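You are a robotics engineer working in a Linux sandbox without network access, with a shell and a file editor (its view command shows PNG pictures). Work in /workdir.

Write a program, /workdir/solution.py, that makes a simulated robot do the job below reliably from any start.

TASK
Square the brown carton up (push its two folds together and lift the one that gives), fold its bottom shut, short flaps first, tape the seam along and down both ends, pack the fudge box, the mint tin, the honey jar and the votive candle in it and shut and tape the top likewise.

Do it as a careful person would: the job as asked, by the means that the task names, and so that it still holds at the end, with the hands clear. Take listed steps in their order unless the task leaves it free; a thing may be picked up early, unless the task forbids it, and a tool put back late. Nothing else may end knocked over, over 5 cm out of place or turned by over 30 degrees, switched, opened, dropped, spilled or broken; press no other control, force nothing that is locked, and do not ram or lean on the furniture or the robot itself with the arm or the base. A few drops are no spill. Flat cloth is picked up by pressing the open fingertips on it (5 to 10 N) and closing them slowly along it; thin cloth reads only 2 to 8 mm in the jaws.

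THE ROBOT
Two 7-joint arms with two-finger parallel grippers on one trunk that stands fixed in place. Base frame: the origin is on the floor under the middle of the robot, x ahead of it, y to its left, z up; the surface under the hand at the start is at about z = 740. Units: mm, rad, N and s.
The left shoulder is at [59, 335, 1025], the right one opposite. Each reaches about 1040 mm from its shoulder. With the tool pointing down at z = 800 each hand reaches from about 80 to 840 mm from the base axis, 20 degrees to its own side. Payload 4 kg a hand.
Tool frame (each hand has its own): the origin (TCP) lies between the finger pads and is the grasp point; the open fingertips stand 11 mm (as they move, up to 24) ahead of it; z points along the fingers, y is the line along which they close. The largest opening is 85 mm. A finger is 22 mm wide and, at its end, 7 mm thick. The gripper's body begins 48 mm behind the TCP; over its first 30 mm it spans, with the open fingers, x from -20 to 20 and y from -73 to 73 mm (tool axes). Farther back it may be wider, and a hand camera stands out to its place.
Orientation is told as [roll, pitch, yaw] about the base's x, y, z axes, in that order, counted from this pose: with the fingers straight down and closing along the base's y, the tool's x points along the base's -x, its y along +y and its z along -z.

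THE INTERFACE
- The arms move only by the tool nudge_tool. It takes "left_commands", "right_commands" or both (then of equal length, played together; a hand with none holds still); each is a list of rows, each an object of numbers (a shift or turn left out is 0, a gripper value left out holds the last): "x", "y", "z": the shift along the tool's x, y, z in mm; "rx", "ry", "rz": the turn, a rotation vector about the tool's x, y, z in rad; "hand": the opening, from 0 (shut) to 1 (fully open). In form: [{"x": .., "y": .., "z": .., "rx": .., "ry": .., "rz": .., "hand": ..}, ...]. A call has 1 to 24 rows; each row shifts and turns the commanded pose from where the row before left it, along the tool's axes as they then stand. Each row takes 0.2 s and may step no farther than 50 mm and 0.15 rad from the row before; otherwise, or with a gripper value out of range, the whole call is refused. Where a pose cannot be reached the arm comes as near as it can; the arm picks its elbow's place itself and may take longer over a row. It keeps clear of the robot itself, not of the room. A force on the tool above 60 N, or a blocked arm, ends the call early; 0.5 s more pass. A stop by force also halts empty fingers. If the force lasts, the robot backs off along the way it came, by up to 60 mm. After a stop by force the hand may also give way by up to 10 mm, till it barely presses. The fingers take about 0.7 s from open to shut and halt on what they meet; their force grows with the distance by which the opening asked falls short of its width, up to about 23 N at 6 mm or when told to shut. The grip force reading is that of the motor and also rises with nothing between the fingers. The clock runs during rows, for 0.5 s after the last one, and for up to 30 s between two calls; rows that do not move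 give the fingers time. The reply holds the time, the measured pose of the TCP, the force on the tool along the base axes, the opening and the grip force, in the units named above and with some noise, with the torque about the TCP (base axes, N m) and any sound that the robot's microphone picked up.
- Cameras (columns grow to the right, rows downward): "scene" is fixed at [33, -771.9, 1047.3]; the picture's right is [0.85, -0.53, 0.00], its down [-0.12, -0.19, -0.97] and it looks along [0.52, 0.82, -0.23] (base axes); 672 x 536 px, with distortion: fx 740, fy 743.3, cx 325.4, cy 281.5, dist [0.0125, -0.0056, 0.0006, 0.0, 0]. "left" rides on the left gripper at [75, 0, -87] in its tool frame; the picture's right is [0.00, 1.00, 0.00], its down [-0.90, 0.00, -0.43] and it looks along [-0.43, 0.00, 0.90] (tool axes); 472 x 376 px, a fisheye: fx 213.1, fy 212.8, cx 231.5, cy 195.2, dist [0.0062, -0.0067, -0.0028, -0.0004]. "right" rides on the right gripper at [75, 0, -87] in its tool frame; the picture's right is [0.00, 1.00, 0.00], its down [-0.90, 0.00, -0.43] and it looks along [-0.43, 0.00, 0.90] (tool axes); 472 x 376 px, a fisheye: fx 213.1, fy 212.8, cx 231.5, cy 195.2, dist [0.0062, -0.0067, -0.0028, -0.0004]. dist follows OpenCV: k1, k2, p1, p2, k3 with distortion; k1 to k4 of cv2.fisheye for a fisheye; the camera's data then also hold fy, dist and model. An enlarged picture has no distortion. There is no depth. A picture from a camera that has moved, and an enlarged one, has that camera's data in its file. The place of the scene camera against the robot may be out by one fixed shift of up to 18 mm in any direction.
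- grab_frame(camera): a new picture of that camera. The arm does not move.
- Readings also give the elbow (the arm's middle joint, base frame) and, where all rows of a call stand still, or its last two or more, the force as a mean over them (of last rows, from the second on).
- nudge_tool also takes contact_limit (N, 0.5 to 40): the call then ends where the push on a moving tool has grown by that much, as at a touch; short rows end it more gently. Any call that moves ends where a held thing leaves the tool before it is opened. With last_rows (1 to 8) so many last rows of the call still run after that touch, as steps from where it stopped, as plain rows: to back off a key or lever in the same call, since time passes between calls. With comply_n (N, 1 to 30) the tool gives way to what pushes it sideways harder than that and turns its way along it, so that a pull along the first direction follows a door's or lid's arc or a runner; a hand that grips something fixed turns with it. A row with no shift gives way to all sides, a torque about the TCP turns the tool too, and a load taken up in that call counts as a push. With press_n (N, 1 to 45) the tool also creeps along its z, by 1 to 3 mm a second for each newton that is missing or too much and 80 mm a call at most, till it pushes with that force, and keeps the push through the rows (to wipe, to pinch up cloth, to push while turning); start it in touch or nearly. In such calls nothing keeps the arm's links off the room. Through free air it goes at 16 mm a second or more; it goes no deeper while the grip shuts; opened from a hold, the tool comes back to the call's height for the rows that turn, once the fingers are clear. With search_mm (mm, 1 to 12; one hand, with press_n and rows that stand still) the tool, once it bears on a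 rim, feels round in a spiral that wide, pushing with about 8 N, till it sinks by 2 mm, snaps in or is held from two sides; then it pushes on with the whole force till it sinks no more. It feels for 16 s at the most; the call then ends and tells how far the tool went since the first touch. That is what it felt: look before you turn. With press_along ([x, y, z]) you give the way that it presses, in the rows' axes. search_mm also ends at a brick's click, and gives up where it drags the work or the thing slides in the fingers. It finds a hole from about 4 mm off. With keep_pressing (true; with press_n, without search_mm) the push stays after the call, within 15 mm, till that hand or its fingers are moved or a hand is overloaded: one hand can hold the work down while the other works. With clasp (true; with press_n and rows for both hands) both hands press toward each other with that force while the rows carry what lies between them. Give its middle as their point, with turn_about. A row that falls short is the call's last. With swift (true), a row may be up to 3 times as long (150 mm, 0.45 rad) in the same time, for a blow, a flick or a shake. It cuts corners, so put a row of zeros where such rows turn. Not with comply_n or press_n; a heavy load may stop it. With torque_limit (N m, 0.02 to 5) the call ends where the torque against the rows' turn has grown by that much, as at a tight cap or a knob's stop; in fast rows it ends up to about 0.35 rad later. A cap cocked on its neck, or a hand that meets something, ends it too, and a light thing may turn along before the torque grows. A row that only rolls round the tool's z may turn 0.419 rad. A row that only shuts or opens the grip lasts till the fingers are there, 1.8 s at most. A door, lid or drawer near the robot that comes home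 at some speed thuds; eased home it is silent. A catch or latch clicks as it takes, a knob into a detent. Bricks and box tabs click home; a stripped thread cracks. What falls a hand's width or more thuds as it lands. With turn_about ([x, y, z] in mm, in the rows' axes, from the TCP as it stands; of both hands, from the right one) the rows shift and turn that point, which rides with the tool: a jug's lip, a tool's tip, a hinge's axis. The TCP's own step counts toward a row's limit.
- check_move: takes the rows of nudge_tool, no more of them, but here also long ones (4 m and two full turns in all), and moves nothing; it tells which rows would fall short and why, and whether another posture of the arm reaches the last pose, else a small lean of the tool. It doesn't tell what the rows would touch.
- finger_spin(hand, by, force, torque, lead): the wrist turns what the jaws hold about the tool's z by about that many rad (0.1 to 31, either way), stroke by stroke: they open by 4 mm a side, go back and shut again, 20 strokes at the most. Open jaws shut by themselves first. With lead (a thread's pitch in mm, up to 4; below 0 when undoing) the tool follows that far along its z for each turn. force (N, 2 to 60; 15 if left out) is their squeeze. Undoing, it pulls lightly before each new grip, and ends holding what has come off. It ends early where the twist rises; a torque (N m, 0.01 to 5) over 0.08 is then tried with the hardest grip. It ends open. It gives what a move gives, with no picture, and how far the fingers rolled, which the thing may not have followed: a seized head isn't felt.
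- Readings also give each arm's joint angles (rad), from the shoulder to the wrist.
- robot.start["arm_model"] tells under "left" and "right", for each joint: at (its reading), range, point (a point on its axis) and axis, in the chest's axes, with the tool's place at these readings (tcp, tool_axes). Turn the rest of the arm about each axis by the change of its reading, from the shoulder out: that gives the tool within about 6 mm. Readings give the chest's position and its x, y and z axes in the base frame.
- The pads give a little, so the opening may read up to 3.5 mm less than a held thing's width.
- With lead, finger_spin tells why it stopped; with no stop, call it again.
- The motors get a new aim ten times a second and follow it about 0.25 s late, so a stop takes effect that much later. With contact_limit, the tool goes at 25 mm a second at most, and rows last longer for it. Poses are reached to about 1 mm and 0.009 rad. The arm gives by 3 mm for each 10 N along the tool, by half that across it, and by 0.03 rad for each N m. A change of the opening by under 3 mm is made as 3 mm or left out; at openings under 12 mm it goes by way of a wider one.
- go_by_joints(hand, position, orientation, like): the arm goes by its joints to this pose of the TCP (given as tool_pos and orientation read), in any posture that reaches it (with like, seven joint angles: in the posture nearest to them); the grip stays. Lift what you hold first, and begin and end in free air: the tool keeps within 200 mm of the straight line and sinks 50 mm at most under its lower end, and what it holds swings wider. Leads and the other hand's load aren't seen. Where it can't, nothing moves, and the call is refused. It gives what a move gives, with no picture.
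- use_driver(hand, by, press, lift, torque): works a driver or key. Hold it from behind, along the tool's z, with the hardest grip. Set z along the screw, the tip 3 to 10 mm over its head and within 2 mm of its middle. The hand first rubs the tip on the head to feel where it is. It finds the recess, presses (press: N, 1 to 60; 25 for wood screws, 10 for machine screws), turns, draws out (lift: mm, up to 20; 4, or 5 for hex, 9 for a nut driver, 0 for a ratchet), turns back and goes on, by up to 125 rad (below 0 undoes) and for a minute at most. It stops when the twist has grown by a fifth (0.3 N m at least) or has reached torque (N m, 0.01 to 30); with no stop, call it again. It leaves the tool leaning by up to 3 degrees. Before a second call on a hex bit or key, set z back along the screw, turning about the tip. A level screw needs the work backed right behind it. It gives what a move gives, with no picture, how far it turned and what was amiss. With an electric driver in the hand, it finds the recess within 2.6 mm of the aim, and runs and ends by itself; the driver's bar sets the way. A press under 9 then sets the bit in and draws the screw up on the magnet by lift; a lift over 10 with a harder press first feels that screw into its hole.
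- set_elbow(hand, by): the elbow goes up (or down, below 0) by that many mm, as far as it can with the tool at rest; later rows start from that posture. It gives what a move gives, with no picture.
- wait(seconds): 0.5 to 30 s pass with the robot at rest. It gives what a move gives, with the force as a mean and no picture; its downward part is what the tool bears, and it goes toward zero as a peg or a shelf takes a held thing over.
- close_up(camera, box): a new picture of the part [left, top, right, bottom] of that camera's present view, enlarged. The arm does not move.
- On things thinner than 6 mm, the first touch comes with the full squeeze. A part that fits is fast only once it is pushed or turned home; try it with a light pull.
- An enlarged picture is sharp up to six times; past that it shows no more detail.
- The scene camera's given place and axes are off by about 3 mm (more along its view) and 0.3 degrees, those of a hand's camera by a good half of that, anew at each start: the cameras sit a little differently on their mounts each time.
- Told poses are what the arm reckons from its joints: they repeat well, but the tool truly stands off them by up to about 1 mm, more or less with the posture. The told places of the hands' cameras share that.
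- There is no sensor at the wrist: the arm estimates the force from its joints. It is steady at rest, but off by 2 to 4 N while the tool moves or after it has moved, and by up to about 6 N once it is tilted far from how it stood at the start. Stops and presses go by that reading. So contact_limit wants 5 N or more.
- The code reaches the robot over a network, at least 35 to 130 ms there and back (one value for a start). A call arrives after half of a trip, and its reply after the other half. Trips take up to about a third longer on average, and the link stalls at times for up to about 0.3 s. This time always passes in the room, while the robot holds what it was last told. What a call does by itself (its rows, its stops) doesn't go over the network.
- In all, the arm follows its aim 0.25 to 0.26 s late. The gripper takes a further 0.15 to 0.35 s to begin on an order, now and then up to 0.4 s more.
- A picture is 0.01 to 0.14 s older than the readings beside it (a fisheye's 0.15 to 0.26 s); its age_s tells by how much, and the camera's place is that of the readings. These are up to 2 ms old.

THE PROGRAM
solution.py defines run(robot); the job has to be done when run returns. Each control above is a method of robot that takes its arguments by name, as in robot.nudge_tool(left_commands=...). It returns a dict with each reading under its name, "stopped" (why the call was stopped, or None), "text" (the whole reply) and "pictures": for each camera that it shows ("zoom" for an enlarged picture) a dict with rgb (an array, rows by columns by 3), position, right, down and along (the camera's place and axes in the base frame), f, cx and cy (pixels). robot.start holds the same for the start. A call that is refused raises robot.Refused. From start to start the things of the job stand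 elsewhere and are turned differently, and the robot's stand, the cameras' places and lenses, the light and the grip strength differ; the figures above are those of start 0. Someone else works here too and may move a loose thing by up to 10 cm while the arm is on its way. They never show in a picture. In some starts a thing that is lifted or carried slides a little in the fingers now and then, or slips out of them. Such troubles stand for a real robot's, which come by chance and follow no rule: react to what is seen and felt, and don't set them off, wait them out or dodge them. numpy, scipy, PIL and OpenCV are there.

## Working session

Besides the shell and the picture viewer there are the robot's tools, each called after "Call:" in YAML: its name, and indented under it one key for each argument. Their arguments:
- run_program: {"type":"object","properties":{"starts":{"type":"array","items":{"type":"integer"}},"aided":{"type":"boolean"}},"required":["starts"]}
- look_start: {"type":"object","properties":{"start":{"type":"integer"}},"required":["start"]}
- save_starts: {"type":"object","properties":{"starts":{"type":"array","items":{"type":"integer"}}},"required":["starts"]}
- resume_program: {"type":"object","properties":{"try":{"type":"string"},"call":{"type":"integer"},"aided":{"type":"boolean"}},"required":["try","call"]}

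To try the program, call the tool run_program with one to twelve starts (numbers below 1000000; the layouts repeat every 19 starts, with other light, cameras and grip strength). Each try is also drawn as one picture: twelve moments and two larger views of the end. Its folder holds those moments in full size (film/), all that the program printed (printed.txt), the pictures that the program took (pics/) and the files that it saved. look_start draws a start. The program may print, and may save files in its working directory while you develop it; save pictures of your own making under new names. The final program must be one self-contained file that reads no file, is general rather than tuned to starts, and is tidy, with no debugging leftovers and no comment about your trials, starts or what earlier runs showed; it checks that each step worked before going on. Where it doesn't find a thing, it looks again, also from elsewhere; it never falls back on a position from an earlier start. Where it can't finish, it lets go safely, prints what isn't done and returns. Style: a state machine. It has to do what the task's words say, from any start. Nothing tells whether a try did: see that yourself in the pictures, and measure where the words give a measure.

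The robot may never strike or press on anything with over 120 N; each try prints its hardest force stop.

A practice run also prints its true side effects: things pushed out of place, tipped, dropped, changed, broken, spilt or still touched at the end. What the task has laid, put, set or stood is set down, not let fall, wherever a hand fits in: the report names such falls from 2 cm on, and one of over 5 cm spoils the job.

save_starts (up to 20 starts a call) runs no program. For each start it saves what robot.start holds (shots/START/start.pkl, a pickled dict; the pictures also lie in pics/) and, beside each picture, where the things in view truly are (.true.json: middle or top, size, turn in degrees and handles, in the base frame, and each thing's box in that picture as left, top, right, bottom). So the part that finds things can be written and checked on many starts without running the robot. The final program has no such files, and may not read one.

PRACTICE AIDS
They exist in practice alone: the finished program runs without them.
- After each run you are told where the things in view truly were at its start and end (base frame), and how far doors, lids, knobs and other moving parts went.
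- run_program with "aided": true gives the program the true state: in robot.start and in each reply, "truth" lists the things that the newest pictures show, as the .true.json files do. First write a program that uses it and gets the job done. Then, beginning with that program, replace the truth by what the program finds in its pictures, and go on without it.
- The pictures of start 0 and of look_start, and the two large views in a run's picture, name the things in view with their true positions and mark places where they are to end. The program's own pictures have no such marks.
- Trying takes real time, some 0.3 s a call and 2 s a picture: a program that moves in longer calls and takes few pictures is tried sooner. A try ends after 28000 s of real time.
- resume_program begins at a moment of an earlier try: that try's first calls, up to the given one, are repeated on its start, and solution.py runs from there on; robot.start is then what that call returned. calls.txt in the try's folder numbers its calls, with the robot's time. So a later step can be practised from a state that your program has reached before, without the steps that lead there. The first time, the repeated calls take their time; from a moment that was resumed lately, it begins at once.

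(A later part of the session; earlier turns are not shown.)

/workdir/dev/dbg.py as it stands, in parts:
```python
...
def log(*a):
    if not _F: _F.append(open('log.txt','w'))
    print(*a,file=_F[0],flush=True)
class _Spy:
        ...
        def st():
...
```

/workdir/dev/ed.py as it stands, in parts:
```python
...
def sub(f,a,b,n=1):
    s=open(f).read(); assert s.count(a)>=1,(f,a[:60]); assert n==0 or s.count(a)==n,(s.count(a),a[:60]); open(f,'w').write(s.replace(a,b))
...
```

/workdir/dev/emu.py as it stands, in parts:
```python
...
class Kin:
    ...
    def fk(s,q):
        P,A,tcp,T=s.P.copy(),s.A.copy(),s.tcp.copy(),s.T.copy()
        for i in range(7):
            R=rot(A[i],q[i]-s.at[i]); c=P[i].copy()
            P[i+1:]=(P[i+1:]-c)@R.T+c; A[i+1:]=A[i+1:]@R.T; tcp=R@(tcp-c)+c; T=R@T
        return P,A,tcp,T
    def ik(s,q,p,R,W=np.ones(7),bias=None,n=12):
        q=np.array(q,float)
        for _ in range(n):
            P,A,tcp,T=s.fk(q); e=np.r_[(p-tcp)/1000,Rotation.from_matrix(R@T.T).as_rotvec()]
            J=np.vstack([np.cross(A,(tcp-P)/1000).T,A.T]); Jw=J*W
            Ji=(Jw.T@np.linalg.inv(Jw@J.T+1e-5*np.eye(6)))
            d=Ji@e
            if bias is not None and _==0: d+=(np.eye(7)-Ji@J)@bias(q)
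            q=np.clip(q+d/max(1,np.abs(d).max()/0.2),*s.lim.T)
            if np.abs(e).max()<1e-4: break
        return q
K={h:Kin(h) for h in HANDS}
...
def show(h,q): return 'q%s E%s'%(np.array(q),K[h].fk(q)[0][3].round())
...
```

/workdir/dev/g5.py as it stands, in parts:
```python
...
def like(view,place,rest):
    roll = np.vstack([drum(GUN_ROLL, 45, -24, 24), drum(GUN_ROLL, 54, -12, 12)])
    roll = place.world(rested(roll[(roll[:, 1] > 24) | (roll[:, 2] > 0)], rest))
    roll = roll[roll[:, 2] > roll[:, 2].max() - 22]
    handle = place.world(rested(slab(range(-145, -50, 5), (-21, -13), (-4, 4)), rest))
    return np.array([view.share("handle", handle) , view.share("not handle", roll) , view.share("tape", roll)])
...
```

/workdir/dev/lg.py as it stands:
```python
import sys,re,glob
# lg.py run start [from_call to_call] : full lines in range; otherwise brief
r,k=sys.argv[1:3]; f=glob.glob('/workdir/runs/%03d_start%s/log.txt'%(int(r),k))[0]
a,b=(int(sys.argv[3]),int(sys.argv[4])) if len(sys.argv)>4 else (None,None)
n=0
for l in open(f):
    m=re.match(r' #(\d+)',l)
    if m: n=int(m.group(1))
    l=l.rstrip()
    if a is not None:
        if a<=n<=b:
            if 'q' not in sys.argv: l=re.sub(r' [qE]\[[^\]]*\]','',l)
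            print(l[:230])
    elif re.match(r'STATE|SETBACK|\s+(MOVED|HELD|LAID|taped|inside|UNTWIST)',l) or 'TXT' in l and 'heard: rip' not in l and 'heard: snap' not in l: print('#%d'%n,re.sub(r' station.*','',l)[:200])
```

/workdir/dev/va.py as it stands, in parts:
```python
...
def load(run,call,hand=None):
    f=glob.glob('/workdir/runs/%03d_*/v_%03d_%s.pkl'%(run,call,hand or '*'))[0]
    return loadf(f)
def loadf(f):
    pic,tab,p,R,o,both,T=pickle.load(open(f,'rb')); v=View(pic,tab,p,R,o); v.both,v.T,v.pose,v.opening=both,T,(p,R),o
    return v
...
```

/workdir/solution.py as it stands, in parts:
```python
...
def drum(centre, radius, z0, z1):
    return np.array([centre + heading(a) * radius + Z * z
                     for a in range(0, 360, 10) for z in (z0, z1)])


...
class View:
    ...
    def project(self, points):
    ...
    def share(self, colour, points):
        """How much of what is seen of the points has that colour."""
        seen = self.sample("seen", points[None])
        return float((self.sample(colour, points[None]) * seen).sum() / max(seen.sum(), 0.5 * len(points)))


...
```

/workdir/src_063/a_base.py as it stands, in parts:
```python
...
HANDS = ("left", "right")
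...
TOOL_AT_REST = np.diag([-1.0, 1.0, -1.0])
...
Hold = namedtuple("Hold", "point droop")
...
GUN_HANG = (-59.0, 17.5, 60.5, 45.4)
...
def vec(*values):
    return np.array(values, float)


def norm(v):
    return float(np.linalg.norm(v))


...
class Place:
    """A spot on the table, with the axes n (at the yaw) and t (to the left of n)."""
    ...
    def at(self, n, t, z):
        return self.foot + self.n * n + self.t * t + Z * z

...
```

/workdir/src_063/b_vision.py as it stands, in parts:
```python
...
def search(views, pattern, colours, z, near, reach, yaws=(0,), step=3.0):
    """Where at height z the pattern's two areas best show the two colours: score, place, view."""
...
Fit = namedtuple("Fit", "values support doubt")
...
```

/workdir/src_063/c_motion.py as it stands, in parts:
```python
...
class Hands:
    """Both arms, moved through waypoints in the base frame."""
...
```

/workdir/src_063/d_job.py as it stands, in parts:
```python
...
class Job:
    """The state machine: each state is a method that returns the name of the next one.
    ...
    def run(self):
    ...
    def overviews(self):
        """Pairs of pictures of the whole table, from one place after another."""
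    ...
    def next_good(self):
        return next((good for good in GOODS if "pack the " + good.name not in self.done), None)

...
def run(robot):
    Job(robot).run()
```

```bash
cd /workdir && cat dev/layouts.py | head -30; cat dev/t10.py | head -40; cat dev/ed.py; grep -h "STATE square_up" runs/059_*/log.txt runs/064_*/log.txt | cut -c1-120 | head -30; nproc
```

```text
import json,glob,numpy as np
def things(k):
    T={}
    for f in glob.glob('/workdir/shots/%d/pics/*.true.json'%k):
        d=json.load(open(f)); d=d['things'] if isinstance(d,dict) else d
        for x in d: T[x['name']]=x
    return T
if __name__=='__main__':
    import cv2
    W=[]
    for k in range(19):
        T=things(k); im=np.full((330,390,3),255,np.uint8); sc=0.25
        P=lambda p:(int(195-(p[1]+100)*sc),int(320-p[0]*sc))
        def box(c,L,Wd,yaw,col):
            a=np.radians(yaw); e=np.array([np.cos(a),np.sin(a)]); f=np.array([-e[1],e[0]]); c=np.array(c[:2])
            cv2.polylines(im,[np.array([P(c+e*L/2*i+f*Wd/2*j) for i,j in((1,1),(1,-1),(-1,-1),(-1,1))])],True,col,1)
        for n,x in T.items():
            if n=='brown carton':
                a=np.radians(x['yaw']); box(np.array(x['centre'][:2])+75*np.array([np.cos(a),np.sin(a)]),370,251,x['yaw'],(0,80,160))
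                cv2.line(im,P((x['centre'][0]-180,600)),P((x['centre'][0]-180,-800)),(200,200,200),1)
            elif 'brown carton' not in n and 'size' in x:
                box(x['centre'],x['size'][0],x['size'][1],x['yaw'],(0,140,0) if 'gun' in n else (200,0,0) if 'leaf' in n else (0,0,200) if n.split()[0] in('fudge','mint','honey','votive') else (0,0,0))
        box((430,-170),157,227,0,(255,0,255))
        for y in(335,-335): cv2.circle(im,P((59,y)),10,(0,0,0),1)
        cv2.putText(im,str(k),(5,20),0,.6,(0,0,0)); W.append(im[60:])
        cv2.putText(W[-1],str(k),(5,20),0,.6,(0,0,0))
        print(k,{n.replace('brown ','').replace('green tape ',''):(x['centre'][:2],x['yaw']) for n,x in T.items() if n in('brown carton','green tape gun','leaflet')})
    W.append(W[0]*0+255)
    cv2.imwrite('/workdir/pics/m.png',np.vstack([np.hstack(W[i:i+4]) for i in range(0,20,4)]))
exec(open('/workdir/src/a_base.py').read()+open('/workdir/src/b_vision.py').read()+open('/workdir/src/c_motion.py').read()+open('/workdir/src/d_job.py').read())
J=Job.__new__(Job); J.carton=Place(0,0,0)
def pts(op):
    h,e=op/2,finger_length(op)
    return np.vstack([slab((-11,11),(-h-7,h+7),(e,)),slab((-14,14),(-h-26,h+26),(-25,)),slab((-20,20),(-41-h*.3-20,41+h*.3+20),(-55,-78)),slab((-45,45),(0,),(-90,-140,-200)),slab((0,),(-45,45),(-90,-140,-200)),slab((-62,),(0,),(-110,)),slab((97,),(-20,20),(-80,-100))])
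for g in list(GOODS)+[GOODS[1]._replace(slot=(0,-66),tilt=0),GOODS[1]._replace(slot=(-12,-68),tilt=-5),GOODS[3]._replace(slot=(32,-26))]:
    m=np.array([99.]*4)
    for lift in range(1,171,10):
        p,R=J.place_pose(g,lift); P=p+pts(g.width+8)@R.T; P=P[P[:,2]<TABLE+180]
        if len(P): m=np.minimum(m,[75-P[:,0].max(),75+P[:,0].min(),110-P[:,1].max(),110+P[:,1].min()])
    print(g.name,g.slot,g.tilt,m.round())
import re
A,B,C,D=('/workdir/src/%s.py'%n for n in('a_base','b_vision','c_motion','d_job'))
def sub(f,a,b,n=1):
    s=open(f).read(); assert s.count(a)>=1,(f,a[:60]); assert n==0 or s.count(a)==n,(s.count(a),a[:60]); open(f,'w').write(s.replace(a,b))
def between(f,a,b,new):
    s=open(f).read(); i=s.index(a); j=s.index(b,i); open(f,'w').write(s[:i]+new+s[j:])
STATE square_up bottom call 4 carton [ 438.2 -191.6    3.7] station [ 440. -200.    0.]
STATE square_up bottom call 4 carton [ 357.2 -135.   -24.5] station [ 440. -200.    0.]
STATE square_up bottom call 4 carton [ 559.2 -321.3   11.6] station [ 420. -280.    0.]
STATE square_up bottom call 4 carton [ 401.6 -176.2    4. ] station [ 440. -200.    0.]
STATE square_up bottom call 4 carton [ 373.2 -110.2   -2.2] station [ 390. -160.    0.]
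STATE square_up bottom call 4 carton [ 419.8 -341.7    3.5] station [ 450. -250.    0.]
STATE square_up bottom call 4 carton [ 437.8 -199.3   -0.5] station [ 440. -200.    0.]
STATE square_up bottom call 4 carton [ 473.1 -214.8  -23.4] station [ 440. -200.    0.]
STATE square_up bottom call 4 carton [ 386.1 -151.1   -0.4] station [ 440. -200.    0.]
STATE square_up bottom call 4 carton [560.5   9.6  -4.9] station [ 430. -170.    0.]
STATE square_up bottom call 4 carton [ 486.8 -137.2   -6.3] station [ 440. -190.    0.]
STATE square_up bottom call 4 carton [ 361.4 -255.3   12.8] station [ 430. -240.    0.]
STATE square_up bottom call 4 carton [ 537.1 -234.7   -0.6] station [ 440. -260.    0.]
STATE square_up bottom call 4 carton [ 365.3 -254.1   18.4] station [ 410. -270.    0.]
STATE square_up bottom call 4 carton [ 347.1 -164.2   17.6] station [ 390. -220.    0.]
STATE square_up bottom call 4 carton [ 502.7 -224.1   10. ] station [ 440. -200.    0.]
STATE square_up bottom call 4 carton [ 446.7 -276.7    1.7] station [ 420. -230.    0.]
STATE square_up bottom call 4 carton [ 439.4 -288.2   -3.9] station [ 440. -210.    0.]
STATE square_up bottom call 4 carton [ 410.6 -250.4  -10.4] station [ 440. -220.    0.]
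STATE square_up bottom call 4 carton [ 357.5 -135.1  -24.5] station [ 440. -200.    0.]
STATE square_up bottom call 4 carton [ 562.9 -326.6   12. ] station [ 420. -280.    0.]
STATE square_up bottom call 4 carton [ 426.8 -341.     3.8] station [ 450. -250.    0.]
STATE square_up bottom call 4 carton [ 385.4 -152.5   -0.4] station [ 440. -200.    0.]
STATE square_up bottom call 4 carton [564.2   6.8  -5. ] station [ 440. -170.    0.]
2
```

```bash
cd /workdir && cat > dev/fake.py <<'E'
# kinematic replay of the whole job: fake.py [-v] [layouts...]
import emu,sys,glob,pickle,traceback
from emu import *
G=emu.__dict__
class Refused(Exception): pass
def null(h,q):
    P,A,tcp,T=K[h].fk(q); J=np.vstack([np.cross(A,(tcp-P)/1000).T,A.T]); return np.linalg.svd(J)[2][-1]
class Fake:
    Refused=Refused
    def __init__(s,verbose):
        s.q={h:K[h].at.copy() for h in HANDS}; s.aim={h:K[h].fk(s.q[h])[2:] for h in HANDS}; s.w=dict.fromkeys(HANDS,85.); s.v=verbose; s.notes=[]; s.worst={}
        s.start=dict(S); s.start.update(s.read()); s.job=None
    def where(s):
        fr=[f for f in traceback.extract_stack() if f.name in vars(Job) and f.name!='run']
        return '%s:%s:%d'%(s.job.end[0],fr[-1].name,fr[-1].lineno)
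    def read(s,text=''):
        r=dict(text=text+'heard: rip snap',stopped=None)
        for h in HANDS:
            P,A,p,R=K[h].fk(s.q[h])
            r.update({h+'_tool_pos':p,h+'_orientation':Rotation.from_matrix(R@TOOL_AT_REST).as_euler('xyz'),h+'_width':s.w[h],h+'_ft_force':np.zeros(3),h+'_joint angles':s.q[h].copy(),h+'_elbow':P[3]})
        return r
    def say(s,hs,tag=''):
        if s.v: print(s.where(),tag,*[h[0].upper()+' '+show(h,s.q[h]) for h in hs])
    def wait(s,seconds): return s.read()
    def watch(s):
        PL,_,tl,_=K['left'].fk(s.q['left']); PR,_,tr,_=K['right'].fk(s.q['right']); u=np.linspace(0,1,8)[:,None]
        pts=lambda P,t:np.vstack([a+(b-a)*u for a,b in((P[1],P[3]),(P[3],P[5]),(P[5],P[5]+(t-P[5])*.6))])
        d=np.linalg.norm(pts(PL,tl)[:,None]-pts(PR,tr)[None],axis=2).min(); m={'arms':d}
        for h in HANDS:
            q=s.q[h]; m[h[0]+'lim']=100*np.min(np.delete(K[h].lim[:,1]-np.abs(q),3)); m[h[0]+'j6']=100*abs(q[5])
        for k,v in m.items():
            if v<s.worst.get(k,(1e9,))[0]: s.worst[k]=(round(v),s.where())
    def nudge_tool(s,contact_limit=None,**kw):
        hs=[h for h in HANDS if h+'_commands' in kw]; text=''
        for k in range(len(kw[hs[0]+'_commands'])):
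            for h in hs:
                r=kw[h+'_commands'][k]; p,R=s.aim[h]
                for f in(.5,1):
                    p1,R1=p+R@vec(r['x'],r['y'],r['z'])*f,R@Rotation.from_rotvec(vec(r['rx'],r['ry'],r['rz'])*f).as_matrix()
                    s.q[h]=K[h].ik(s.q[h],p1,R1,n=8)
                s.aim[h]=p1,R1
                if 'hand' in r:
                    g=s.job.next_good(); w=s.where()
                    s.w[h]=r['hand']*85 or (22 if 'shut_on_gun' in w else g.width if ':pick' in w else 0)
                _,_,p,R=K[h].fk(s.q[h]); e,a=norm(p-p1),Rotation.from_matrix(R.T@R1).magnitude()
                if e>4 or a>0.03:
                    s.aim[h]=p,R; text='%s hand out of reach: row %d (short by %.1f mm and %.3f rad)\n'%(h,k+1,e,a); s.notes.append('short '+h[0]+' '+s.where()+' '+show(h,s.q[h]))
            s.watch()
            if text: break
        s.say(hs); return s.read(text)
    def set_elbow(s,hand,by):
        q=s.q[hand]; z0=z=K[hand].fk(q)[0][3][2]; sg=np.sign(by)
        for _ in range(80):
            n=null(hand,q)*0.05; c=[K[hand].ik(q+d,*s.aim[hand]) for d in(n,-n)]; zs=[K[hand].fk(x)[0][3][2] for x in c]; i=int(np.argmax(sg*np.array(zs)))
            if sg*(zs[i]-z)<0.3 or np.any(np.abs(c[i])>=K[hand].lim[:,1]-1e-3): break
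            q,z=c[i],zs[i]
            if abs(z-z0)>=abs(by): break
        s.q[hand]=q; s.say([hand],'ELBOW'); return s.read()
    def go_by_joints(s,hand,position,orientation,like):
        p,R=np.array(position),Rotation.from_euler('xyz',orientation).as_matrix()@TOOL_AT_REST; like=np.array(like,float); best=None
        for j7 in(-2,0,2):
            q=K[hand].ik(np.r_[like[:6],j7],p,R,n=60)
            for _ in range(40):
                n=null(hand,q); q=K[hand].ik(q+n*np.clip(n@(like-q),-.2,.2),p,R)
            if norm(K[hand].fk(q)[2]-p)<1 and(best is None or norm(q-like)<norm(best-like)): best=q
        p0=s.aim[hand][0]; T=np.array([K[hand].fk(s.q[hand]+(best-s.q[hand])*u)[2]-(p0+(p-p0)*u) for u in np.linspace(0,1,15)])
        ok=np.linalg.norm(T,axis=1).max()<200 and T[:,2].min()>-50
        s.notes.append(('joints ' if ok else 'REFUSED ')+hand[0]+' '+s.job.end[0]+' '+str(s.job.resume)+(' '+str(s.q[hand]) if s.v or not ok else ''))
        if not ok: raise Refused('no way')
        s.q[hand]=best; s.aim[hand]=p,R; s.say([hand],'JOINTS'); return s.read()
def cks():
    out={}
    for f in sorted(glob.glob('/workdir/runs/059_*/ck_004_square_up.pkl')+glob.glob('/workdir/runs/064_*/ck_004_square_up.pkl')): out[int(f.split('start')[1].split('/')[0])%19]=f
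    return out
def setup(layout,verbose=False,tweak=None):
    rb=Fake(verbose); job=rb.job=Job(rb); d=pickle.load(open(cks()[layout],'rb')); d.pop('_state'); d.pop('_hands')
    dec=lambda v:Place(*v[1]) if isinstance(v,tuple) and v and isinstance(v[0],str) and v[0]=='P' else {k:dec(x) for k,x in v.items()} if isinstance(v,dict) else v
    job.__dict__.update(dec(d)); job.gun_hold=Hold(*job.gun_hold)
    if tweak: tweak(job)
    F=lambda v:Fit(np.array(v,float),1.,0)
    G.update(find_carton=lambda v,form,near,r:F([*near.values,*form.extra]),settle=lambda v,sh,p,extra=(),least=0:F([*p.values,*extra]),find_gun=lambda v,near,r:(near,'flat'),
             place_by_handle=lambda v,near:near,fit=lambda *a:F(GUN_HANG),find_good=lambda v,g,near,*a:near,taped_share=lambda *a:1,lies_inside=lambda *a:True,short_flaps_down=lambda *a:True)
    Hands.look=lambda s,*hs:[None]*len(hs); Job.check_squeeze=lambda s:None
    def survey(): next(job.overviews()); return 'square_up'
    job.survey=survey
    return rb,job
def trial(a):
    layout,seed,verbose=a; rng=np.random.default_rng(seed)
    def tweak(job):
        if seed:
            job.station=Place(np.clip(job.station.x+rng.uniform(-30,30),370,470),np.clip(job.station.y+rng.uniform(-40,40),-310,-150))
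            job.gun=Place(job.gun.x+rng.uniform(-60,60),job.gun.y+rng.uniform(-60,20),job.gun.yaw+rng.uniform(-30,30))
            job.goods={k:Place(p.x+rng.uniform(-50,50),max(p.y+rng.uniform(-50,50),job.station.y+200),rng.uniform(-90,90)) for k,p in job.goods.items()}
    rb,job=setup(layout,verbose,tweak)
    import io,contextlib; o=io.StringIO()
    with contextlib.redirect_stdout(sys.stdout if verbose else o): job.run()
    txt=[l[:70] for l in o.getvalue().split('\n') if l and 'is packed' not in l]
    return '%d/%d st(%d %d) %s %s %s'%(layout,seed,job.station.x,job.station.y,' '.join('%s=%d@%s'%(k,*v) for k,v in rb.worst.items() if v[0]<{'a':150,'l':10,'r':10}[k[0]]+(35 if 'j6' in k else 0)),rb.notes[:6],txt[:3])
if __name__=='__main__':
    from multiprocessing import Pool
    v='-v' in sys.argv; A=[a for a in sys.argv[1:] if a!='-v'] or [str(k) for k in range(19)]
    jobs=[(int(a.split('/')[0]),int((a+'/0').split('/')[1]),v) for a in A]
    for r in (map if v else Pool(2).imap)(trial,jobs): print(r,flush=True)
E
cd dev && time OMP_NUM_THREADS=1 python3 fake.py | cut -c1-330
```

```text
0/0 st(440 -200) llim=0@b:stand_up:1213 lj6=11@b:square_up:1156 rlim=0@b:stand_up:1219 ['short r b:stand_up:1219 q[-0.6  1.   0.1  1.3 -0.9  2.   0.3] E[ 337. -544. 1258.]', 'short r b:stand_up:1219 q[-0.7  1.  -0.   1.3 -0.9  2.   0.2] E[ 320. -552. 1269.]', 'short r b:fold_long:1287 q[-0.2 -0.1 -0.   2.  -0.5  1.3  3.1] E[  37
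1/0 st(440 -200) llim=4@b:squeeze:1172 lj6=27@b:stand_up:1216 rlim=0@b:stand_up:1219 rj6=30@b:square_up:1150 ['short r b:stand_up:1219 q[-0.6  1.   0.1  1.3 -0.9  2.   0.3] E[ 337. -544. 1258.]', 'short r b:stand_up:1219 q[-0.7  1.  -0.   1.3 -0.9  2.   0.2] E[ 320. -552. 1269.]', 'short r b:fold_long:1287 q[-0.2 -0.1 -0.   2.  
2/0 st(420 -280) lj6=29@b:carry:1193 rlim=0@b:stand_up:1219 ['short r b:stand_up:1219 q[-0.8  1.1 -0.1  1.1 -0.7  2.   0.3] E[ 316. -612. 1203.]', 'short r b:stand_up:1219 q[-0.9  1.1 -0.2  1.1 -0.7  2.   0.2] E[ 299. -620. 1214.]', 'short r b:rise:938 q[-0.9  1.1 -0.2  1.  -0.7  2.   0.1] E[ 290. -636. 1200.]', 'short r b:rise:
3/0 st(440 -200) lj6=1@b:square_up:1156 rlim=0@b:stand_up:1219 rj6=38@b:square_up:1154 ['short r b:stand_up:1219 q[-0.6  1.   0.1  1.3 -0.9  2.   0.3] E[ 337. -544. 1258.]', 'short r b:stand_up:1219 q[-0.7  1.  -0.   1.3 -0.9  2.   0.2] E[ 320. -552. 1269.]', 'short r b:fold_long:1287 q[-0.2 -0.1 -0.   2.  -0.5  1.3  3.1] E[  37
4/0 st(390 -160) llim=0@b:tip_gun:1420 lj6=0@b:turn_over:1232 rlim=0@b:stand_up:1219 rj6=26@b:square_up:1150 ['short r b:stand_up:1219 q[-0.6  0.8  0.2  1.5 -0.9  2.   0.4] E[ 323. -500. 1305.]', 'short r b:fold_long:1287 q[ 0.4 -0.2  0.3  2.1 -0.5  1.2  3.1] E[ -17. -368. 1437.]', 'short r b:fold_long:1287 q[ 0.5 -0.2  0.5  2.1
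5/0 st(450 -250) llim=0@b:untwist:966 lj6=0@b:stand_up:1216 rlim=0@b:stand_up:1216 rj6=39@b:square_up:1154 ['short r b:stand_up:1219 q[-0.6  1.2  0.2  1.1 -0.9  2.   0.4] E[ 376. -566. 1171.]', 'short r b:stand_up:1219 q[-0.7  1.2  0.1  1.1 -0.9  2.   0.3] E[ 361. -575. 1188.]', 'short r b:stand_up:1219 q[-0.7  1.1  0.   1.1 -0.
6/0 st(440 -200) llim=8@b:squeeze:1172 lj6=21@b:square_up:1156 rlim=0@b:stand_up:1219 rj6=42@b:square_up:1150 ['short r b:stand_up:1219 q[-0.6  1.   0.1  1.3 -0.9  2.   0.3] E[ 337. -544. 1258.]', 'short r b:stand_up:1219 q[-0.7  1.  -0.   1.3 -0.9  2.   0.2] E[ 320. -552. 1269.]', 'short r b:fold_long:1287 q[-0.2 -0.1 -0.   2. 
7/0 st(440 -200) rlim=0@b:stand_up:1219 rj6=33@b:square_up:1150 ['short r b:stand_up:1219 q[-0.6  1.   0.1  1.3 -0.9  2.   0.3] E[ 337. -544. 1258.]', 'short r b:stand_up:1219 q[-0.7  1.  -0.   1.3 -0.9  2.   0.2] E[ 320. -552. 1269.]', 'short r b:fold_long:1287 q[-0.2 -0.1 -0.   2.  -0.5  1.3  3.1] E[  37. -331. 1445.]', 'short
8/0 st(440 -200) lj6=3@b:stand_up:1216 rlim=0@b:stand_up:1219 rj6=31@b:square_up:1154 ['short r b:stand_up:1219 q[-0.6  1.   0.1  1.3 -0.9  2.   0.3] E[ 337. -544. 1258.]', 'short r b:stand_up:1219 q[-0.7  1.  -0.   1.3 -0.9  2.   0.2] E[ 320. -552. 1269.]', 'short r b:fold_long:1287 q[-0.2 -0.1 -0.   2.  -0.5  1.3  3.1] E[  37.
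9/0 st(440 -170) rlim=0@b:fold_long:1287 ['short r b:fold_long:1287 q[-0.3 -0.1 -0.2  2.  -0.5  1.3  3.1] E[  34. -329. 1445.]', 'short r b:fold_long:1287 q[-0.2 -0.1 -0.1  2.  -0.5  1.3  3.1] E[  34. -330. 1445.]', 'short r b:fold_long:1287 q[-0.1 -0.1 -0.1  2.  -0.5  1.3  3.1] E[  34. -332. 1445.]', 'short r b:fold_long:1287 q
10/0 st(440 -190) rlim=0@b:stand_up:1219 ['short r b:stand_up:1219 q[-0.7  0.9  0.   1.3 -0.9  2.   0.2] E[ 325. -542. 1274.]', 'short r b:fold_long:1287 q[-0.1 -0.1 -0.   2.  -0.5  1.3  3.1] E[  36. -332. 1445.]', 'short r b:fold_long:1287 q[-0.1 -0.1 -0.   2.  -0.5  1.3  3.1] E[  36. -332. 1445.]', 'short r b:fold_long:1287 q[
11/0 st(430 -240) llim=0@b:square_up:1154 lj6=2@b:square_up:1154 rlim=0@b:stand_up:1216 rj6=0@t:pack:1678 ['short r b:stand_up:1219 q[-0.6  1.2  0.2  1.3 -0.9  2.   0.5] E[ 380. -552. 1183.]', 'short r b:stand_up:1219 q[-0.6  1.1  0.2  1.2 -0.9  2.   0.4] E[ 364. -560. 1202.]', 'short r b:stand_up:1219 q[-0.7  1.1  0.1  1.2 -0.8
12/0 st(440 -260) llim=0@b:untwist:966 lj6=2@b:stand_up:1213 rlim=0@b:stand_up:1219 ['short r b:stand_up:1219 q[-0.7  1.2  0.1  1.1 -0.8  2.   0.3] E[ 352. -585. 1189.]', 'short r b:stand_up:1219 q[-0.7  1.1 -0.   1.1 -0.8  2.   0.3] E[ 336. -593. 1203.]', 'short r b:stand_up:1219 q[-0.8  1.1 -0.1  1.1 -0.8  2.   0.2] E[ 319. -6
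13/0 st(410 -270) llim=0@b:untwist:966 lj6=0@b:squeeze:1172 rlim=0@b:stand_up:1216 rj6=23@b:square_up:1154 ['short r b:stand_up:1219 q[-0.7  1.2  0.2  1.2 -0.8  2.   0.5] E[ 359. -580. 1182.]', 'short r b:stand_up:1219 q[-0.7  1.1  0.1  1.2 -0.8  2.   0.4] E[ 342. -589. 1199.]', 'short r b:stand_up:1219 q[-0.8  1.1  0.   1.2 -0.
14/0 st(390 -220) llim=0@b:untwist:966 lj6=0@b:square_up:1154 rlim=0@b:stand_up:1216 rj6=43@b:feel_down:1389 ['REFUSED l b reassess [-1.5  1.  -2.1  1.6  0.9  2.  -0.4]', 'REFUSED l b reassess [-1.1  1.1 -1.9  1.7  1.9  1.2 -1.1]', 'short r b:stand_up:1219 q[-0.7  1.   0.2  1.4 -0.8  2.   0.5] E[ 334. -547. 1258.]', 'short r b:s
15/0 st(440 -200) lj6=17@b:square_up:1156 rlim=0@b:stand_up:1219 ['short r b:stand_up:1219 q[-0.7  1.  -0.   1.3 -0.9  2.   0.2] E[ 320. -553. 1269.]', 'short r b:fold_long:1287 q[-0.2 -0.1 -0.1  2.  -0.5  1.3  3.1] E[  37. -331. 1445.]', 'short r b:fold_long:1287 q[-0.2 -0.1 -0.   2.  -0.5  1.3  3.1] E[  37. -331. 1445.]', 'sho
16/0 st(420 -230) arms=133@t:lay_tape:1521 llim=0@t:look_down:979 lj6=0@b:turn_over:1235 rlim=0@b:stand_up:1219 rj6=1@t:pack:1682 ['short r b:stand_up:1219 q[-0.7  1.   0.1  1.3 -0.8  2.   0.3] E[ 334. -564. 1242.]', 'short r b:stand_up:1219 q[-0.7  1.  -0.   1.3 -0.8  2.   0.2] E[ 315. -572. 1255.]', 'short r b:stand_up:1219 q[
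17/0 st(440 -210) llim=0@t:tip_gun:1420 lj6=0@b:squeeze:1172 rlim=0@b:stand_up:1219 rj6=8@t:pack:1682 ['short r b:stand_up:1219 q[-0.7  1.   0.   1.3 -0.9  2.   0.2] E[ 332. -555. 1254.]', 'short r b:stand_up:1219 q[-0.7  1.  -0.1  1.2 -0.8  2.   0.2] E[ 315. -563. 1264.]', 'joints r b check_tape', 'joints r t check_tape'] []
18/0 st(440 -220) llim=2@b:tip_gun:1420 lj6=0@b:squeeze:1172 rlim=0@b:stand_up:1219 rj6=6@t:pack:1682 ['short r b:stand_up:1219 q[-0.7  1.   0.1  1.2 -0.9  2.   0.3] E[ 344. -557. 1236.]', 'short r b:stand_up:1219 q[-0.7  1.  -0.   1.2 -0.8  2.   0.2] E[ 327. -565. 1249.]', 'short r b:stand_up:1219 q[-0.8  1.  -0.1  1.2 -0.8  2.
real	0m30.221s
user	0m56.566s
sys	0m0.222s
```

```bash
cd /workdir/dev && python3 - <<'E'
from ed import *
sub('/workdir/dev/emu.py',"""            J=np.vstack([np.cross(A,(tcp-P)/1000).T,A.T]); Jw=J*W
            Ji=(Jw.T@np.linalg.inv(Jw@J.T+1e-5*np.eye(6)))
            d=Ji@e
""","""            J=np.vstack([np.cross(A,(tcp-P)/1000).T,A.T]); w=W.copy()
            for __ in range(3):
                Jw=J*w; Ji=(Jw.T@np.linalg.inv(Jw@J.T+1e-6*np.eye(6))); d=Ji@e
                out=(q<=s.lim[:,0]+1e-6)&(d<0)|(q>=s.lim[:,1]-1e-6)&(d>0)
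                if not (out&(w>0)).any(): break
                w[out]=0
""")
E
cat > cmp.py <<'E'
import sys,re,io,contextlib,glob
import fake
from fake import *
run,start=sys.argv[1:3]
real=[(m[1],m[0]) for m in re.finditer(r' #\d+ t\d+ (\w+:\d+) .*',open(glob.glob('/workdir/runs/%03d_start%s/log.txt'%(int(run),start))[0]).read())]
o=io.StringIO()
with contextlib.redirect_stdout(o): print(trial((int(start)%19,0,True)))
em=[(l.split()[0][2:],l) for l in o.getvalue().split('\n') if re.match(r'[bt]:',l)]
import difflib
sm=difflib.SequenceMatcher(None,[a for a,_ in real],[a for a,_ in em],autojunk=False); prev={}
for i,j,n in sm.get_matching_blocks():
    for k in range(n):
        a,b=real[i+k][1],em[j+k][1]
        for h in'LR':
            x=re.search(h+r' F.*?q\[(.*?)\]',a); y=re.search(h+r' q\[(.*?)\]',b)
            if x and y:
                x,y=np.array(x[1].split(),float),np.array(y[1].split(),float); d=np.abs(x-y).max()
                if abs(d-prev.get(h,0))>0.25: print(a.split()[0],real[i+k][0],h,x,y); prev[h]=d
E
python3 cmp.py 64 62 | head -40
```

```text
#1 overviews:992 L [ 1.2  0.3  0.6  1.4 -0.1  1.6 -0.6] [ 0.6  0.3 -0.2  1.3  0.   1.6 -0.8]
#1 overviews:992 R [ 0.4 -0.   0.5  1.6  0.   1.5  0.1] [-0.6  0.  -0.5  1.6  0.   1.5  0.1]
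#9 square_up:1147 R [-0.1  0.7  0.6  1.9 -0.6  0.7 -0.4] [-0.6  0.7 -0.1  1.9  0.1  0.6 -1.1]
#15 square_up:1154 R [ 0.8  0.5  1.1  2.1 -0.2  0.7 -1.1] [ 0.1  0.4  0.   2.   0.5  0.8 -1.9]
#23 carry:1187 R [-0.2  0.8  0.8  1.6 -0.8  1.6  1.4] [-0.7  0.7  0.1  1.6 -0.5  1.4  1. ]
#31 look_down:979 R [ 1.2  0.1  1.   1.9 -0.1  1.2 -0.1] [ 0.1  0.1 -0.2  1.9  0.   1.2 -0.3]
#34 stand_up:1213 R [-0.9  1.2  0.1  1.6 -0.8  1.7  2.2] [-0.9  1.2 -0.   1.6 -0.8  1.7  2.2]
#39 stand_up:1216 L [ 0.1  1.  -0.3  1.7 -1.5  1.1  0.4] [-0.2  1.2 -0.8  1.7 -1.2  0.8  0.3]
#90 measure_gun:1453 R [-1.9  0.1 -1.1  1.9 -0.7  0.7  1.3] [-1.5 -0.  -0.6  2.  -0.9  0.8  1.4]
#103 lay_tape:1517 R [-1.4 -0.7 -0.7  2.  -1.1  1.3  0.9] [ 0.  -0.3 -0.3  2.1  0.2  0.6 -0.5]
#104 lay_tape:1516 R [-1.4 -1.2 -0.8  1.7 -1.   1.4  0.5] [ 0.4  0.4 -1.   1.6  1.2  1.6 -1.4]
#106 lay_tape:1518 R [-1.4 -1.5 -0.8  1.4 -0.9  1.5  0.4] [ 1.1  0.7 -0.3  1.3  1.1  1.7 -1.2]
#113 return_gun:1430 R [-0.9  0.5 -0.7  0.9  0.3  1.8  0.3] [ 2.  -0.6  2.   0.9  0.6  1.9  0.2]
#125 check_tape:1558 R [-0.9  0.3 -0.6  1.7  0.2  1.2  0.3] [-0.4  0.2  0.2  1.8 -0.   1.2  0.6]
#138 turn_over:1236 R [-0.8  1.1 -0.1  1.5 -0.8  1.8 -2. ] [-0.6  1.1  0.2  1.5 -1.   2.  -1.8]
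#139 turn_over:1237 L [-0.3  1.4 -1.2  1.9 -1.9  0.1 -1.3] [-0.3  1.4 -1.1  1.9 -1.7  0.1 -1.5]
#141 turn_over:1240 L [-0.4  1.5 -1.3  2.  -1.8 -0.1 -1.2] [-0.4  1.3 -1.   2.  -1.4  0.2 -1.7]
#142 turn_over:1241 L [-0.6  1.4 -1.7  2.  -2.1 -0.4 -1.2] [-0.4  0.8 -1.   2.  -1.2  0.6 -2.4]
#143 look_down:979 L [-0.2  0.9 -1.9  1.5 -2.3 -1.8  1.6] [-0.2  0.4 -1.1  1.5  0.3  1.4 -1. ]
#149 approach:1610 L [ 0.1  0.2 -0.6  1.6  0.1  1.4 -0.8] [-0.2  0.4 -1.1  1.5  0.3  1.4 -1. ]
#175 approach:1611 L [-0.4  0.1  0.3  1.6 -0.   1.5  0.7] [-1.2  0.1 -0.6  1.6  0.1  1.5  0.6]
#201 approach:1612 L [ 0.7  0.6 -0.5  1.8  0.4  0.8 -0.1] [ 0.5  0.7 -0.9  1.7  0.7  0.9 -0.4]
```

```bash
cd /workdir && python3 dev/lg.py 064 55 92 124 q | grep -v " pic \|fit " | sed 's/ L F\[[^]]*\] e\[[^]]*\] g[0-9]* q\[[^]]*\] E\[[^]]*\]//' | cut -c1-170; for s in 53 56; do python3 dev/lg.py 064 $s 19 75 | grep -B5 "SETBACK" | grep -v " pic " | cut -c1-150; done
```

```text
 #92 t176 lay_tape:1495  R F[-2 -5 6] e[-1 -0 1] g24 q[-0.8 0.8 0.6 1.7 -1.2 1.8 1.5] E[265 -545 1323]
 #93 t176 lay_tape:1498 
    TXT stopped in row 1 (right hand): the held thing left the tool; the commanded pose is now the measured one
SETBACK Setback('the tape gun slipped out of the right hand')
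 #96 t179 rise:938 
 #97 t181 rise:938  R F[-1 2 -2] e[-0 0 1] g0 q[-0.9 0.6 0.4 1.6 -1.2 1.8 1.2] E[215 -528 1362]
STATE spot_gun bottom call 97 carton [ 438.5 -206.5    3.9] station [ 440. -210.    0.]
 #98 t186 spot_gun:1323  R F[-0 7 -1] e[-0 -1 0] g56 q[0.0 0.6 1.1 1.8 -0.6 1.2 -1.5] E[294 -331 1375]
SETBACK Setback('the tape gun does not lie where it did')
 #102 t189 rise:938 
 #103 t191 rise:938  R F[1 6 -3] e[-0 1 -0] g56 q[0.1 0.4 1.2 1.5 -0.4 1.5 -1.7] E[246 -320 1402]
STATE seek_gun bottom call 103 carton [ 438.5 -206.5    3.9] station [ 440. -210.    0.]
 #104 t195 overviews:992  R F[-1 7 -1] e[1 1 -2] g85 q[0.8 0.0 0.6 1.6 -0.0 1.5 -0.2] E[80 -319 1445]
 #108 t199 look_down:979  R F[-1 7 -1] e[1 1 -1] g85 q[0.6 0.0 0.7 1.9 -0.0 1.2 0.0] E[79 -324 1445]
STATE topple_gun bottom call 110 carton [ 438.5 -206.5    3.9] station [ 440. -210.    0.]
 #111 t204 topple_gun:1359  R F[1 0 -1] e[-0 -1 -1] g85 q[0.4 0.5 0.9 2.0 -0.5 0.9 -0.7] E[251 -253 1392]
 #112 t207 feel_down:1389  R F[-1 -1 1] e[-0 -1 0] g85 q[0.3 0.6 0.8 2.0 -0.6 0.8 -0.6] E[291 -257 1369]
 #113 t209 topple_gun:1361  R F[1 -1 2] e[0 -1 1] g56 q[0.3 0.6 0.8 2.0 -0.6 0.8 -0.6] E[290 -257 1370]
 #115 t213 topple_gun:1362  R F[-3 0 -4] e[-0 -1 -0] g54 q[0.2 1.3 0.8 0.8 -0.3 2.0 -1.0] E[459 -257 1138]
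 #116 t214 topple_gun:1363  R F[-2 1 -2] e[-1 -0 -0] g85 q[0.2 1.3 0.8 0.8 -0.3 2.0 -1.0] E[459 -257 1138]
 #118 t217 topple_gun:1364  R F[-1 1 -1] e[-22 -4 -21] g85 q[0.0 1.3 0.3 0.6 -0.0 2.1 -1.2] E[461 -318 1151]
    TXT right hand out of reach, approached as far as the arm can: row 4 (row 4: joint 6 at its end (1 is at the shoulder); short by 7.0 mm and 0.0 rad)
 #120 t219 topple_gun:1364  R F[-3 -1 -1] e[-22 -4 -19] g85 q[0.0 1.3 0.3 0.6 -0.0 2.1 -1.2] E[462 -318 1150]
    TXT right hand out of reach, approached as far as the arm can: row 1 (row 1: joint 6 at its end (1 is at the shoulder); short by 14.0 mm and 0.0 rad)
SETBACK OutOfReach('right hand out of reach, approached as far as the arm can: row 1 (row 1: joint 6 at its end (1 is at the shoulder); short by 14.0 mm and 0.0 rad)')
 #122 t220 rise:938 
 #123 t222 rise:938  R F[-0 -0 1] e[1 -1 -212] g85 q[0.1 1.2 0.3 0.7 -0.0 2.1 -1.2] E[459 -309 1157]
    TXT right hand out of reach, approached as far as the arm can: row 2 (row 2: joint 6 at its end (1 is at the shoulder); short by 20.0 mm and 0.017 rad)
 #124 t223 rise:940  R F[-1 0 0] e[62 -1 -153] g85 q[0.1 1.1 0.4 0.8 -0.1 2.0 -1.2] E[435 -296 1213]
    TXT right hand out of reach, approached as far as the arm can: row 3 (row 3: joint 6 at its end (1 is at the shoulder); short by 23.0 mm and 0.017 rad)
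   fit tube_shape [ 498.6 -227.3   10.2  156.5    0. ] s0.92 d [ 0.4  0.2  0.1  1.3 20. ]
 #23 t50 carry:1187  L F[0 -1 2] e[-1 -0 0] g0 R F[0 2 1] e[-0 0 0] g0
   fit tube_shape [ 503.4 -203.6   10.4  161.1   -6.2] s0.60 d [0.5 1.1 0.2 0.3 0.4]
SETBACK Setback('the carton is not where the hands expect it')
   fit tube_shape [ 407.  -237.8   -9.8  147.     0. ] s0.86 d [ 0.4  0.2  0.2  1.4 20. ]
 #23 t50 carry:1187  L F[2 1 1] e[0 -1 0] g0 R F[2 0 1] e[-0 -0 -1] g0
   fit tube_shape [ 414.7 -227.    -9.8  164.4   -1.3] s0.67 d [0.3 1.  0.2 0.3 0.4]
SETBACK Setback('the carton is not where the hands expect it')
--
   fit tube_shape [ 406.5 -237.9   -9.8  146.8    0. ] s0.85 d [ 0.4  0.2  0.2  1.4 20. ]
 #39 t71 carry:1187  L F[0 1 -0] e[-1 -1 0] g0 R F[2 0 -1] e[-0 -0 -0] g0
   fit tube_shape [ 414.9 -226.7   -9.8  164.1   -1.4] s0.66 d [0.4 1.  0.2 0.3 0.4]
SETBACK Setback('the carton is not where the hands expect it')
--
   fit tube_shape [ 406.9 -237.7   -9.8  146.6    0. ] s0.85 d [ 0.4  0.2  0.2  1.4 20. ]
 #55 t91 carry:1187  L F[0 0 3] e[-0 -1 1] g0 R F[2 -1 -2] e[-0 -0 -1] g0
   fit tube_shape [ 415.  -225.8   -9.7  164.6   -1.7] s0.68 d [0.3 1.1 0.2 0.3 0.4]
SETBACK Setback('the carton is not where the hands expect it')
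```

```bash
cd /workdir && ls runs/064_start56/fit_*tube* | head -24 | xargs -n1 basename | tr '\n' ' '; python3 dev/lg.py 064 56 55 80 | grep "fit\|STATE" | cut -c1-120; python3 - <<'E'
import cv2,glob,numpy as np
fs=sorted(glob.glob('/workdir/runs/064_start56/fit_*tube*'))[:3]
cv2.imwrite('/workdir/pics/m.png',np.hstack([cv2.imread(f)[:460,100:610] for f in fs]))
E
```

```text
fit_022_tube_shape.jpg fit_023_tube_shape.jpg fit_024_tube_shape.jpg fit_030_tube_shape.jpg fit_031_tube_shape.jpg fit_032_tube_shape.jpg fit_033_tube_shape.jpg fit_039_tube_shape.jpg fit_040_tube_shape.jpg fit_041_tube_shape.jpg fit_047_tube_shape.jpg fit_048_tube_shape.jpg fit_049_tube_shape.jpg fit_050_tube_shape.jpg fit_056_tube_shape.jpg fit_057_tube_shape.jpg fit_058_tube_shape.jpg fit_064_tube_shape.jpg fit_065_tube_shape.jpg fit_066_tube_shape.jpg fit_067_tube_shape.jpg fit_073_tube_shape.jpg fit_074_tube_shape.jpg fit_075_tube_shape.jpg    fit tube_shape [ 415.  -225.8   -9.7  164.6   -1.7] s0.68 d [0.3 1.1 0.2 0.3 0.4]
STATE reassess bottom call 61 carton [ 406.9 -237.7   -9.8] station [ 440. -220.    0.]
   fit flat_shape [ 406.7 -238.9   -9.9] s0.23 d [29.6  5.2  0.2]
   fit flat_shape [ 406.9 -244.    80.3] s0.70 d [0.2 0.3 0.1]
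   fit flat_shape [ 405.8 -242.8   80.3] s0.54 d [0.2 0.3 0.1]
   fit tube_shape [ 411.2 -238.3   -9.8  155.1    0. ] s0.80 d [ 0.2  0.2  0.1  1.  20. ]
   fit tube_shape [ 411.2 -238.3   -9.8  155.1    0. ] s0.80 d [ 0.2  0.2  0.1  1.  20. ]
   fit open_shape [ 424.2 -225.9  -12.3    2.7] s0.25 d [0.7 0.5 0.9 0.9]
   fit open_shape [ 432.4 -263.9   80.1    0.1] s0.86 d [0.4 0.3 0.3 0.5]
   fit open_shape [ 432.8 -264.1   80.1   -0.1] s0.35 d [0.4 0.3 0.3 0.4]
STATE stand_up bottom call 67 carton [ 411.2 -238.3   -9.8] station [ 440. -220.    0.]
   fit tube_shape [ 406.6 -237.7   -9.8  146.8    0. ] s0.85 d [ 0.4  0.2  0.2  1.4 20. ]
   fit tube_shape [ 414.5 -227.5   -9.8  164.3   -1.1] s0.67 d [0.4 1.  0.2 0.3 0.4]
```

View /workdir/pics/m.png

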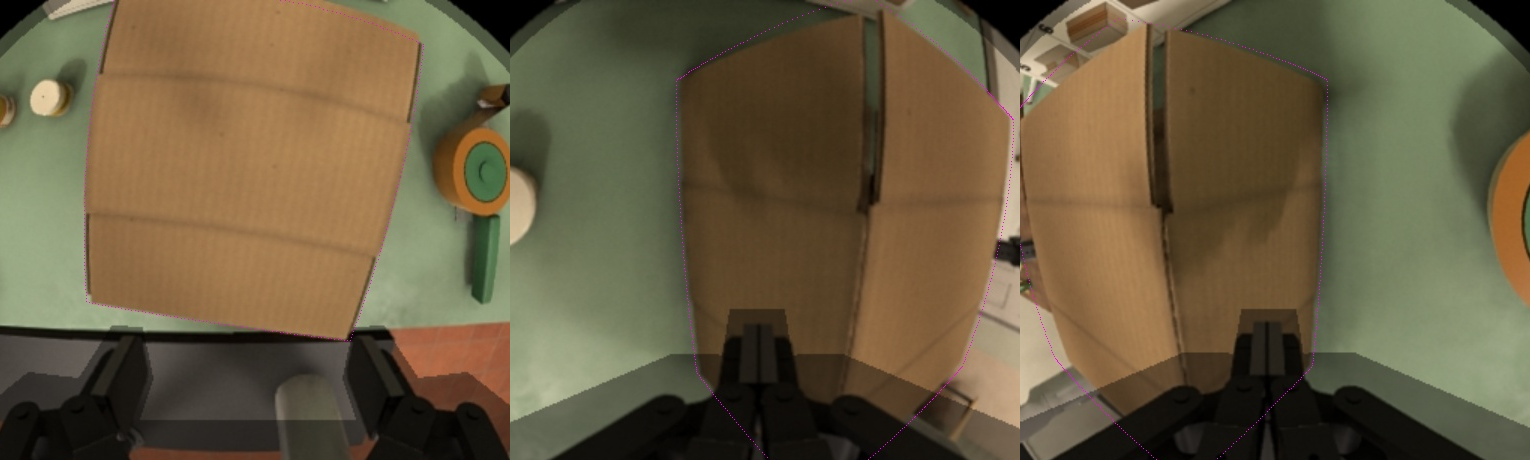

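```bash
cd /workdir && grep -n "np.linspace(0, 156\|np.linspace(0, 97" solution.py | cut -c1-30; for l in fold_short:1271 fold_long:1290; do grep -h " $l " runs/064_*/log.txt | sed 's/ [qE]\[[^]]*\]//g; s/.*'$l'//; s/ g0//g' | awk '{printf "%s |", $0} NR%3==0{print ""}' | cut -c1-220; echo; done; cd dev; python3 - <<'E'
from va import *
for c,h in((252,'right'),(256,'right'),(264,'left'),(264,'right'),(260,'left'),(256,'left')):
    v=loadf('/workdir/runs/064_start56/v_%03d_%s.pkl'%(c,h)); P=drum(vec(302,-95,0),14,765,765); px=v.project(P).round().astype(int)
    print(c,h,np.median(v.ratios[px[:,1],px[:,0]],axis=0),v.share('not table',P),v.share('not card',P))
E
```

```text
1271:        hands.both([pair_
1290:        hands.both([pair_
  L F[-0 -3 1] e[-1 -1 0] R F[4 4 2] e[-1 1 -1]  |  L F[1 -2 1] e[-1 -2 0] R F[-1 4 4] e[1 3 1]  |  L F[-1 -3 2] e[-0 -1 0] R F[1 2 1] e[-0 0 -0]  |
  L F[0 -3 1] e[-0 -1 0] R F[2 3 1] e[-0 2 -0]  |  L F[-2 -2 1] e[-1 -2 0] R F[0 4 2] e[0 1 -0]  |  L F[-1 -4 0] e[-1 -1 0] R F[4 2 1] e[1 2 -0]  |
  L F[1 -5 0] e[-1 -1 0] R F[-0 5 1] e[-0 1 0]  |  L F[-0 -4 -0] e[-1 -0 -0] R F[2 3 3] e[-0 2 1]  |  L F[2 -4 0] e[-1 -2 0] R F[2 3 0] e[0 1 -0]  |
  L F[0 -4 -1] e[-0 -2 -0] R F[-0 2 3] e[-1 1 -0]  |  L F[1 -4 -1] e[-2 -2 -0] R F[-0 1 1] e[-1 0 -0]  |  L F[1 -4 0] e[-1 -2 -0] R F[-0 3 2] e[-0 1 0]  |
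  L F[-2 -2 -1] e[-1 -2 1] R F[0 2 3] e[0 3 0]  |  L F[0 -5 2] e[-0 -2 0] R F[1 3 2] e[-0 1 -0]  |  L F[-1 -4 -2] e[-2 -2 -1] R F[-0 15 26] e[1 7 10]  |
  L F[1 -2 1] e[-1 -1 -0] R F[1 3 0] e[0 1 -1]  |  L F[-0 -3 2] e[-1 -2 1] R F[-0 5 2] e[0 2 0]  |  L F[-0 -4 1] e[-1 -2 1] R F[0 2 3] e[-1 1 0]  |
  L F[0 -3 -0] e[-1 -1 -0] R F[1 3 1] e[-1 1 -1]  |  L F[-1 -3 -1] e[-0 -3 0] R F[2 4 3] e[-0 2 1]  |

  L F[4 2 4] e[1 -2 5] R F[-4 -2 5] e[-2 1 2]  |  L F[2 1 5] e[4 0 5] R F[-2 3 6] e[-0 -0 2]  |  L F[3 -1 5] e[3 0 6] R F[-4 0 8] e[-1 0 2]  |
  L F[3 0 2] e[3 -0 5] R F[-4 -0 8] e[-1 0 2]  |  L F[5 -0 4] e[2 -0 4] R F[-4 1 7] e[-0 0 2]  |  L F[3 1 4] e[3 0 5] R F[-6 0 7] e[-1 0 2]  |
  L F[4 -1 4] e[4 0 4] R F[-5 -1 6] e[-0 1 2]  |  L F[3 0 5] e[4 1 4] R F[-5 -1 7] e[-1 0 3]  |  L F[3 -1 4] e[3 -0 5] R F[-2 -1 10] e[-2 1 2]  |
  L F[3 -1 5] e[2 -0 4] R F[-4 -1 6] e[-1 1 2]  |  L F[5 -3 6] e[2 -0 5] R F[-3 0 6] e[-1 1 2]  |  L F[2 -1 5] e[2 -1 4] R F[-3 -2 7] e[-1 1 2]  |
  L F[3 0 7] e[3 -0 4] R F[-5 0 8] e[-2 -1 2]  |  L F[4 1 5] e[3 -1 6] R F[-4 -3 8] e[-1 0 2]  |  L F[3 2 2] e[72 10 54] R F[-5 -2 2] e[-53 2 44]   |
  L F[4 2 0] e[72 9 55] R F[-5 -4 1] e[-54 3 46]   |  L F[2 1 2] e[71 17 54] R F[-3 -3 2] e[-52 -6 49]   |  L F[3 1 1] e[71 9 54] R F[-3 -2 4] e[-55 4 44]   |
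  L F[4 1 1] e[71 16 54] R F[-4 -3 2] e[-54 -4 46]   |  L F[-1 -0 6] e[55 9 53] R F[-0 1 0] e[-65 17 33]   |  L F[3 1 5] e[3 -0 4] R F[-3 -2 7] e[-1 -0 2]  |
  L F[2 -0 6] e[3 1 6] R F[-4 1 8] e[-1 -0 2]  |  L F[3 -0 6] e[2 -0 5] R F[-4 1 6] e[-1 0 2]  |  L F[4 -0 4] e[2 -1 5] R F[-2 -1 4] e[-0 -0 2]  |
  L F[3 1 5] e[2 -0 4] R F[-2 1 5] e[-1 1 2]  |

252 right [ 0.11 -0.24  0.52] 1.0 0.726294755935669
256 right [ 0.19 -0.15  0.21] 1.0 1.0
264 left [ 0.2  -0.07 -0.16] 1.0 1.0
264 right [ 0.2  -0.07 -0.09] 0.9825331568717957 1.0
260 left [ 0.12 -0.23  0.46] 1.0 1.0
256 left [ 0.2  -0.08 -0.09] 1.0 1.0
```

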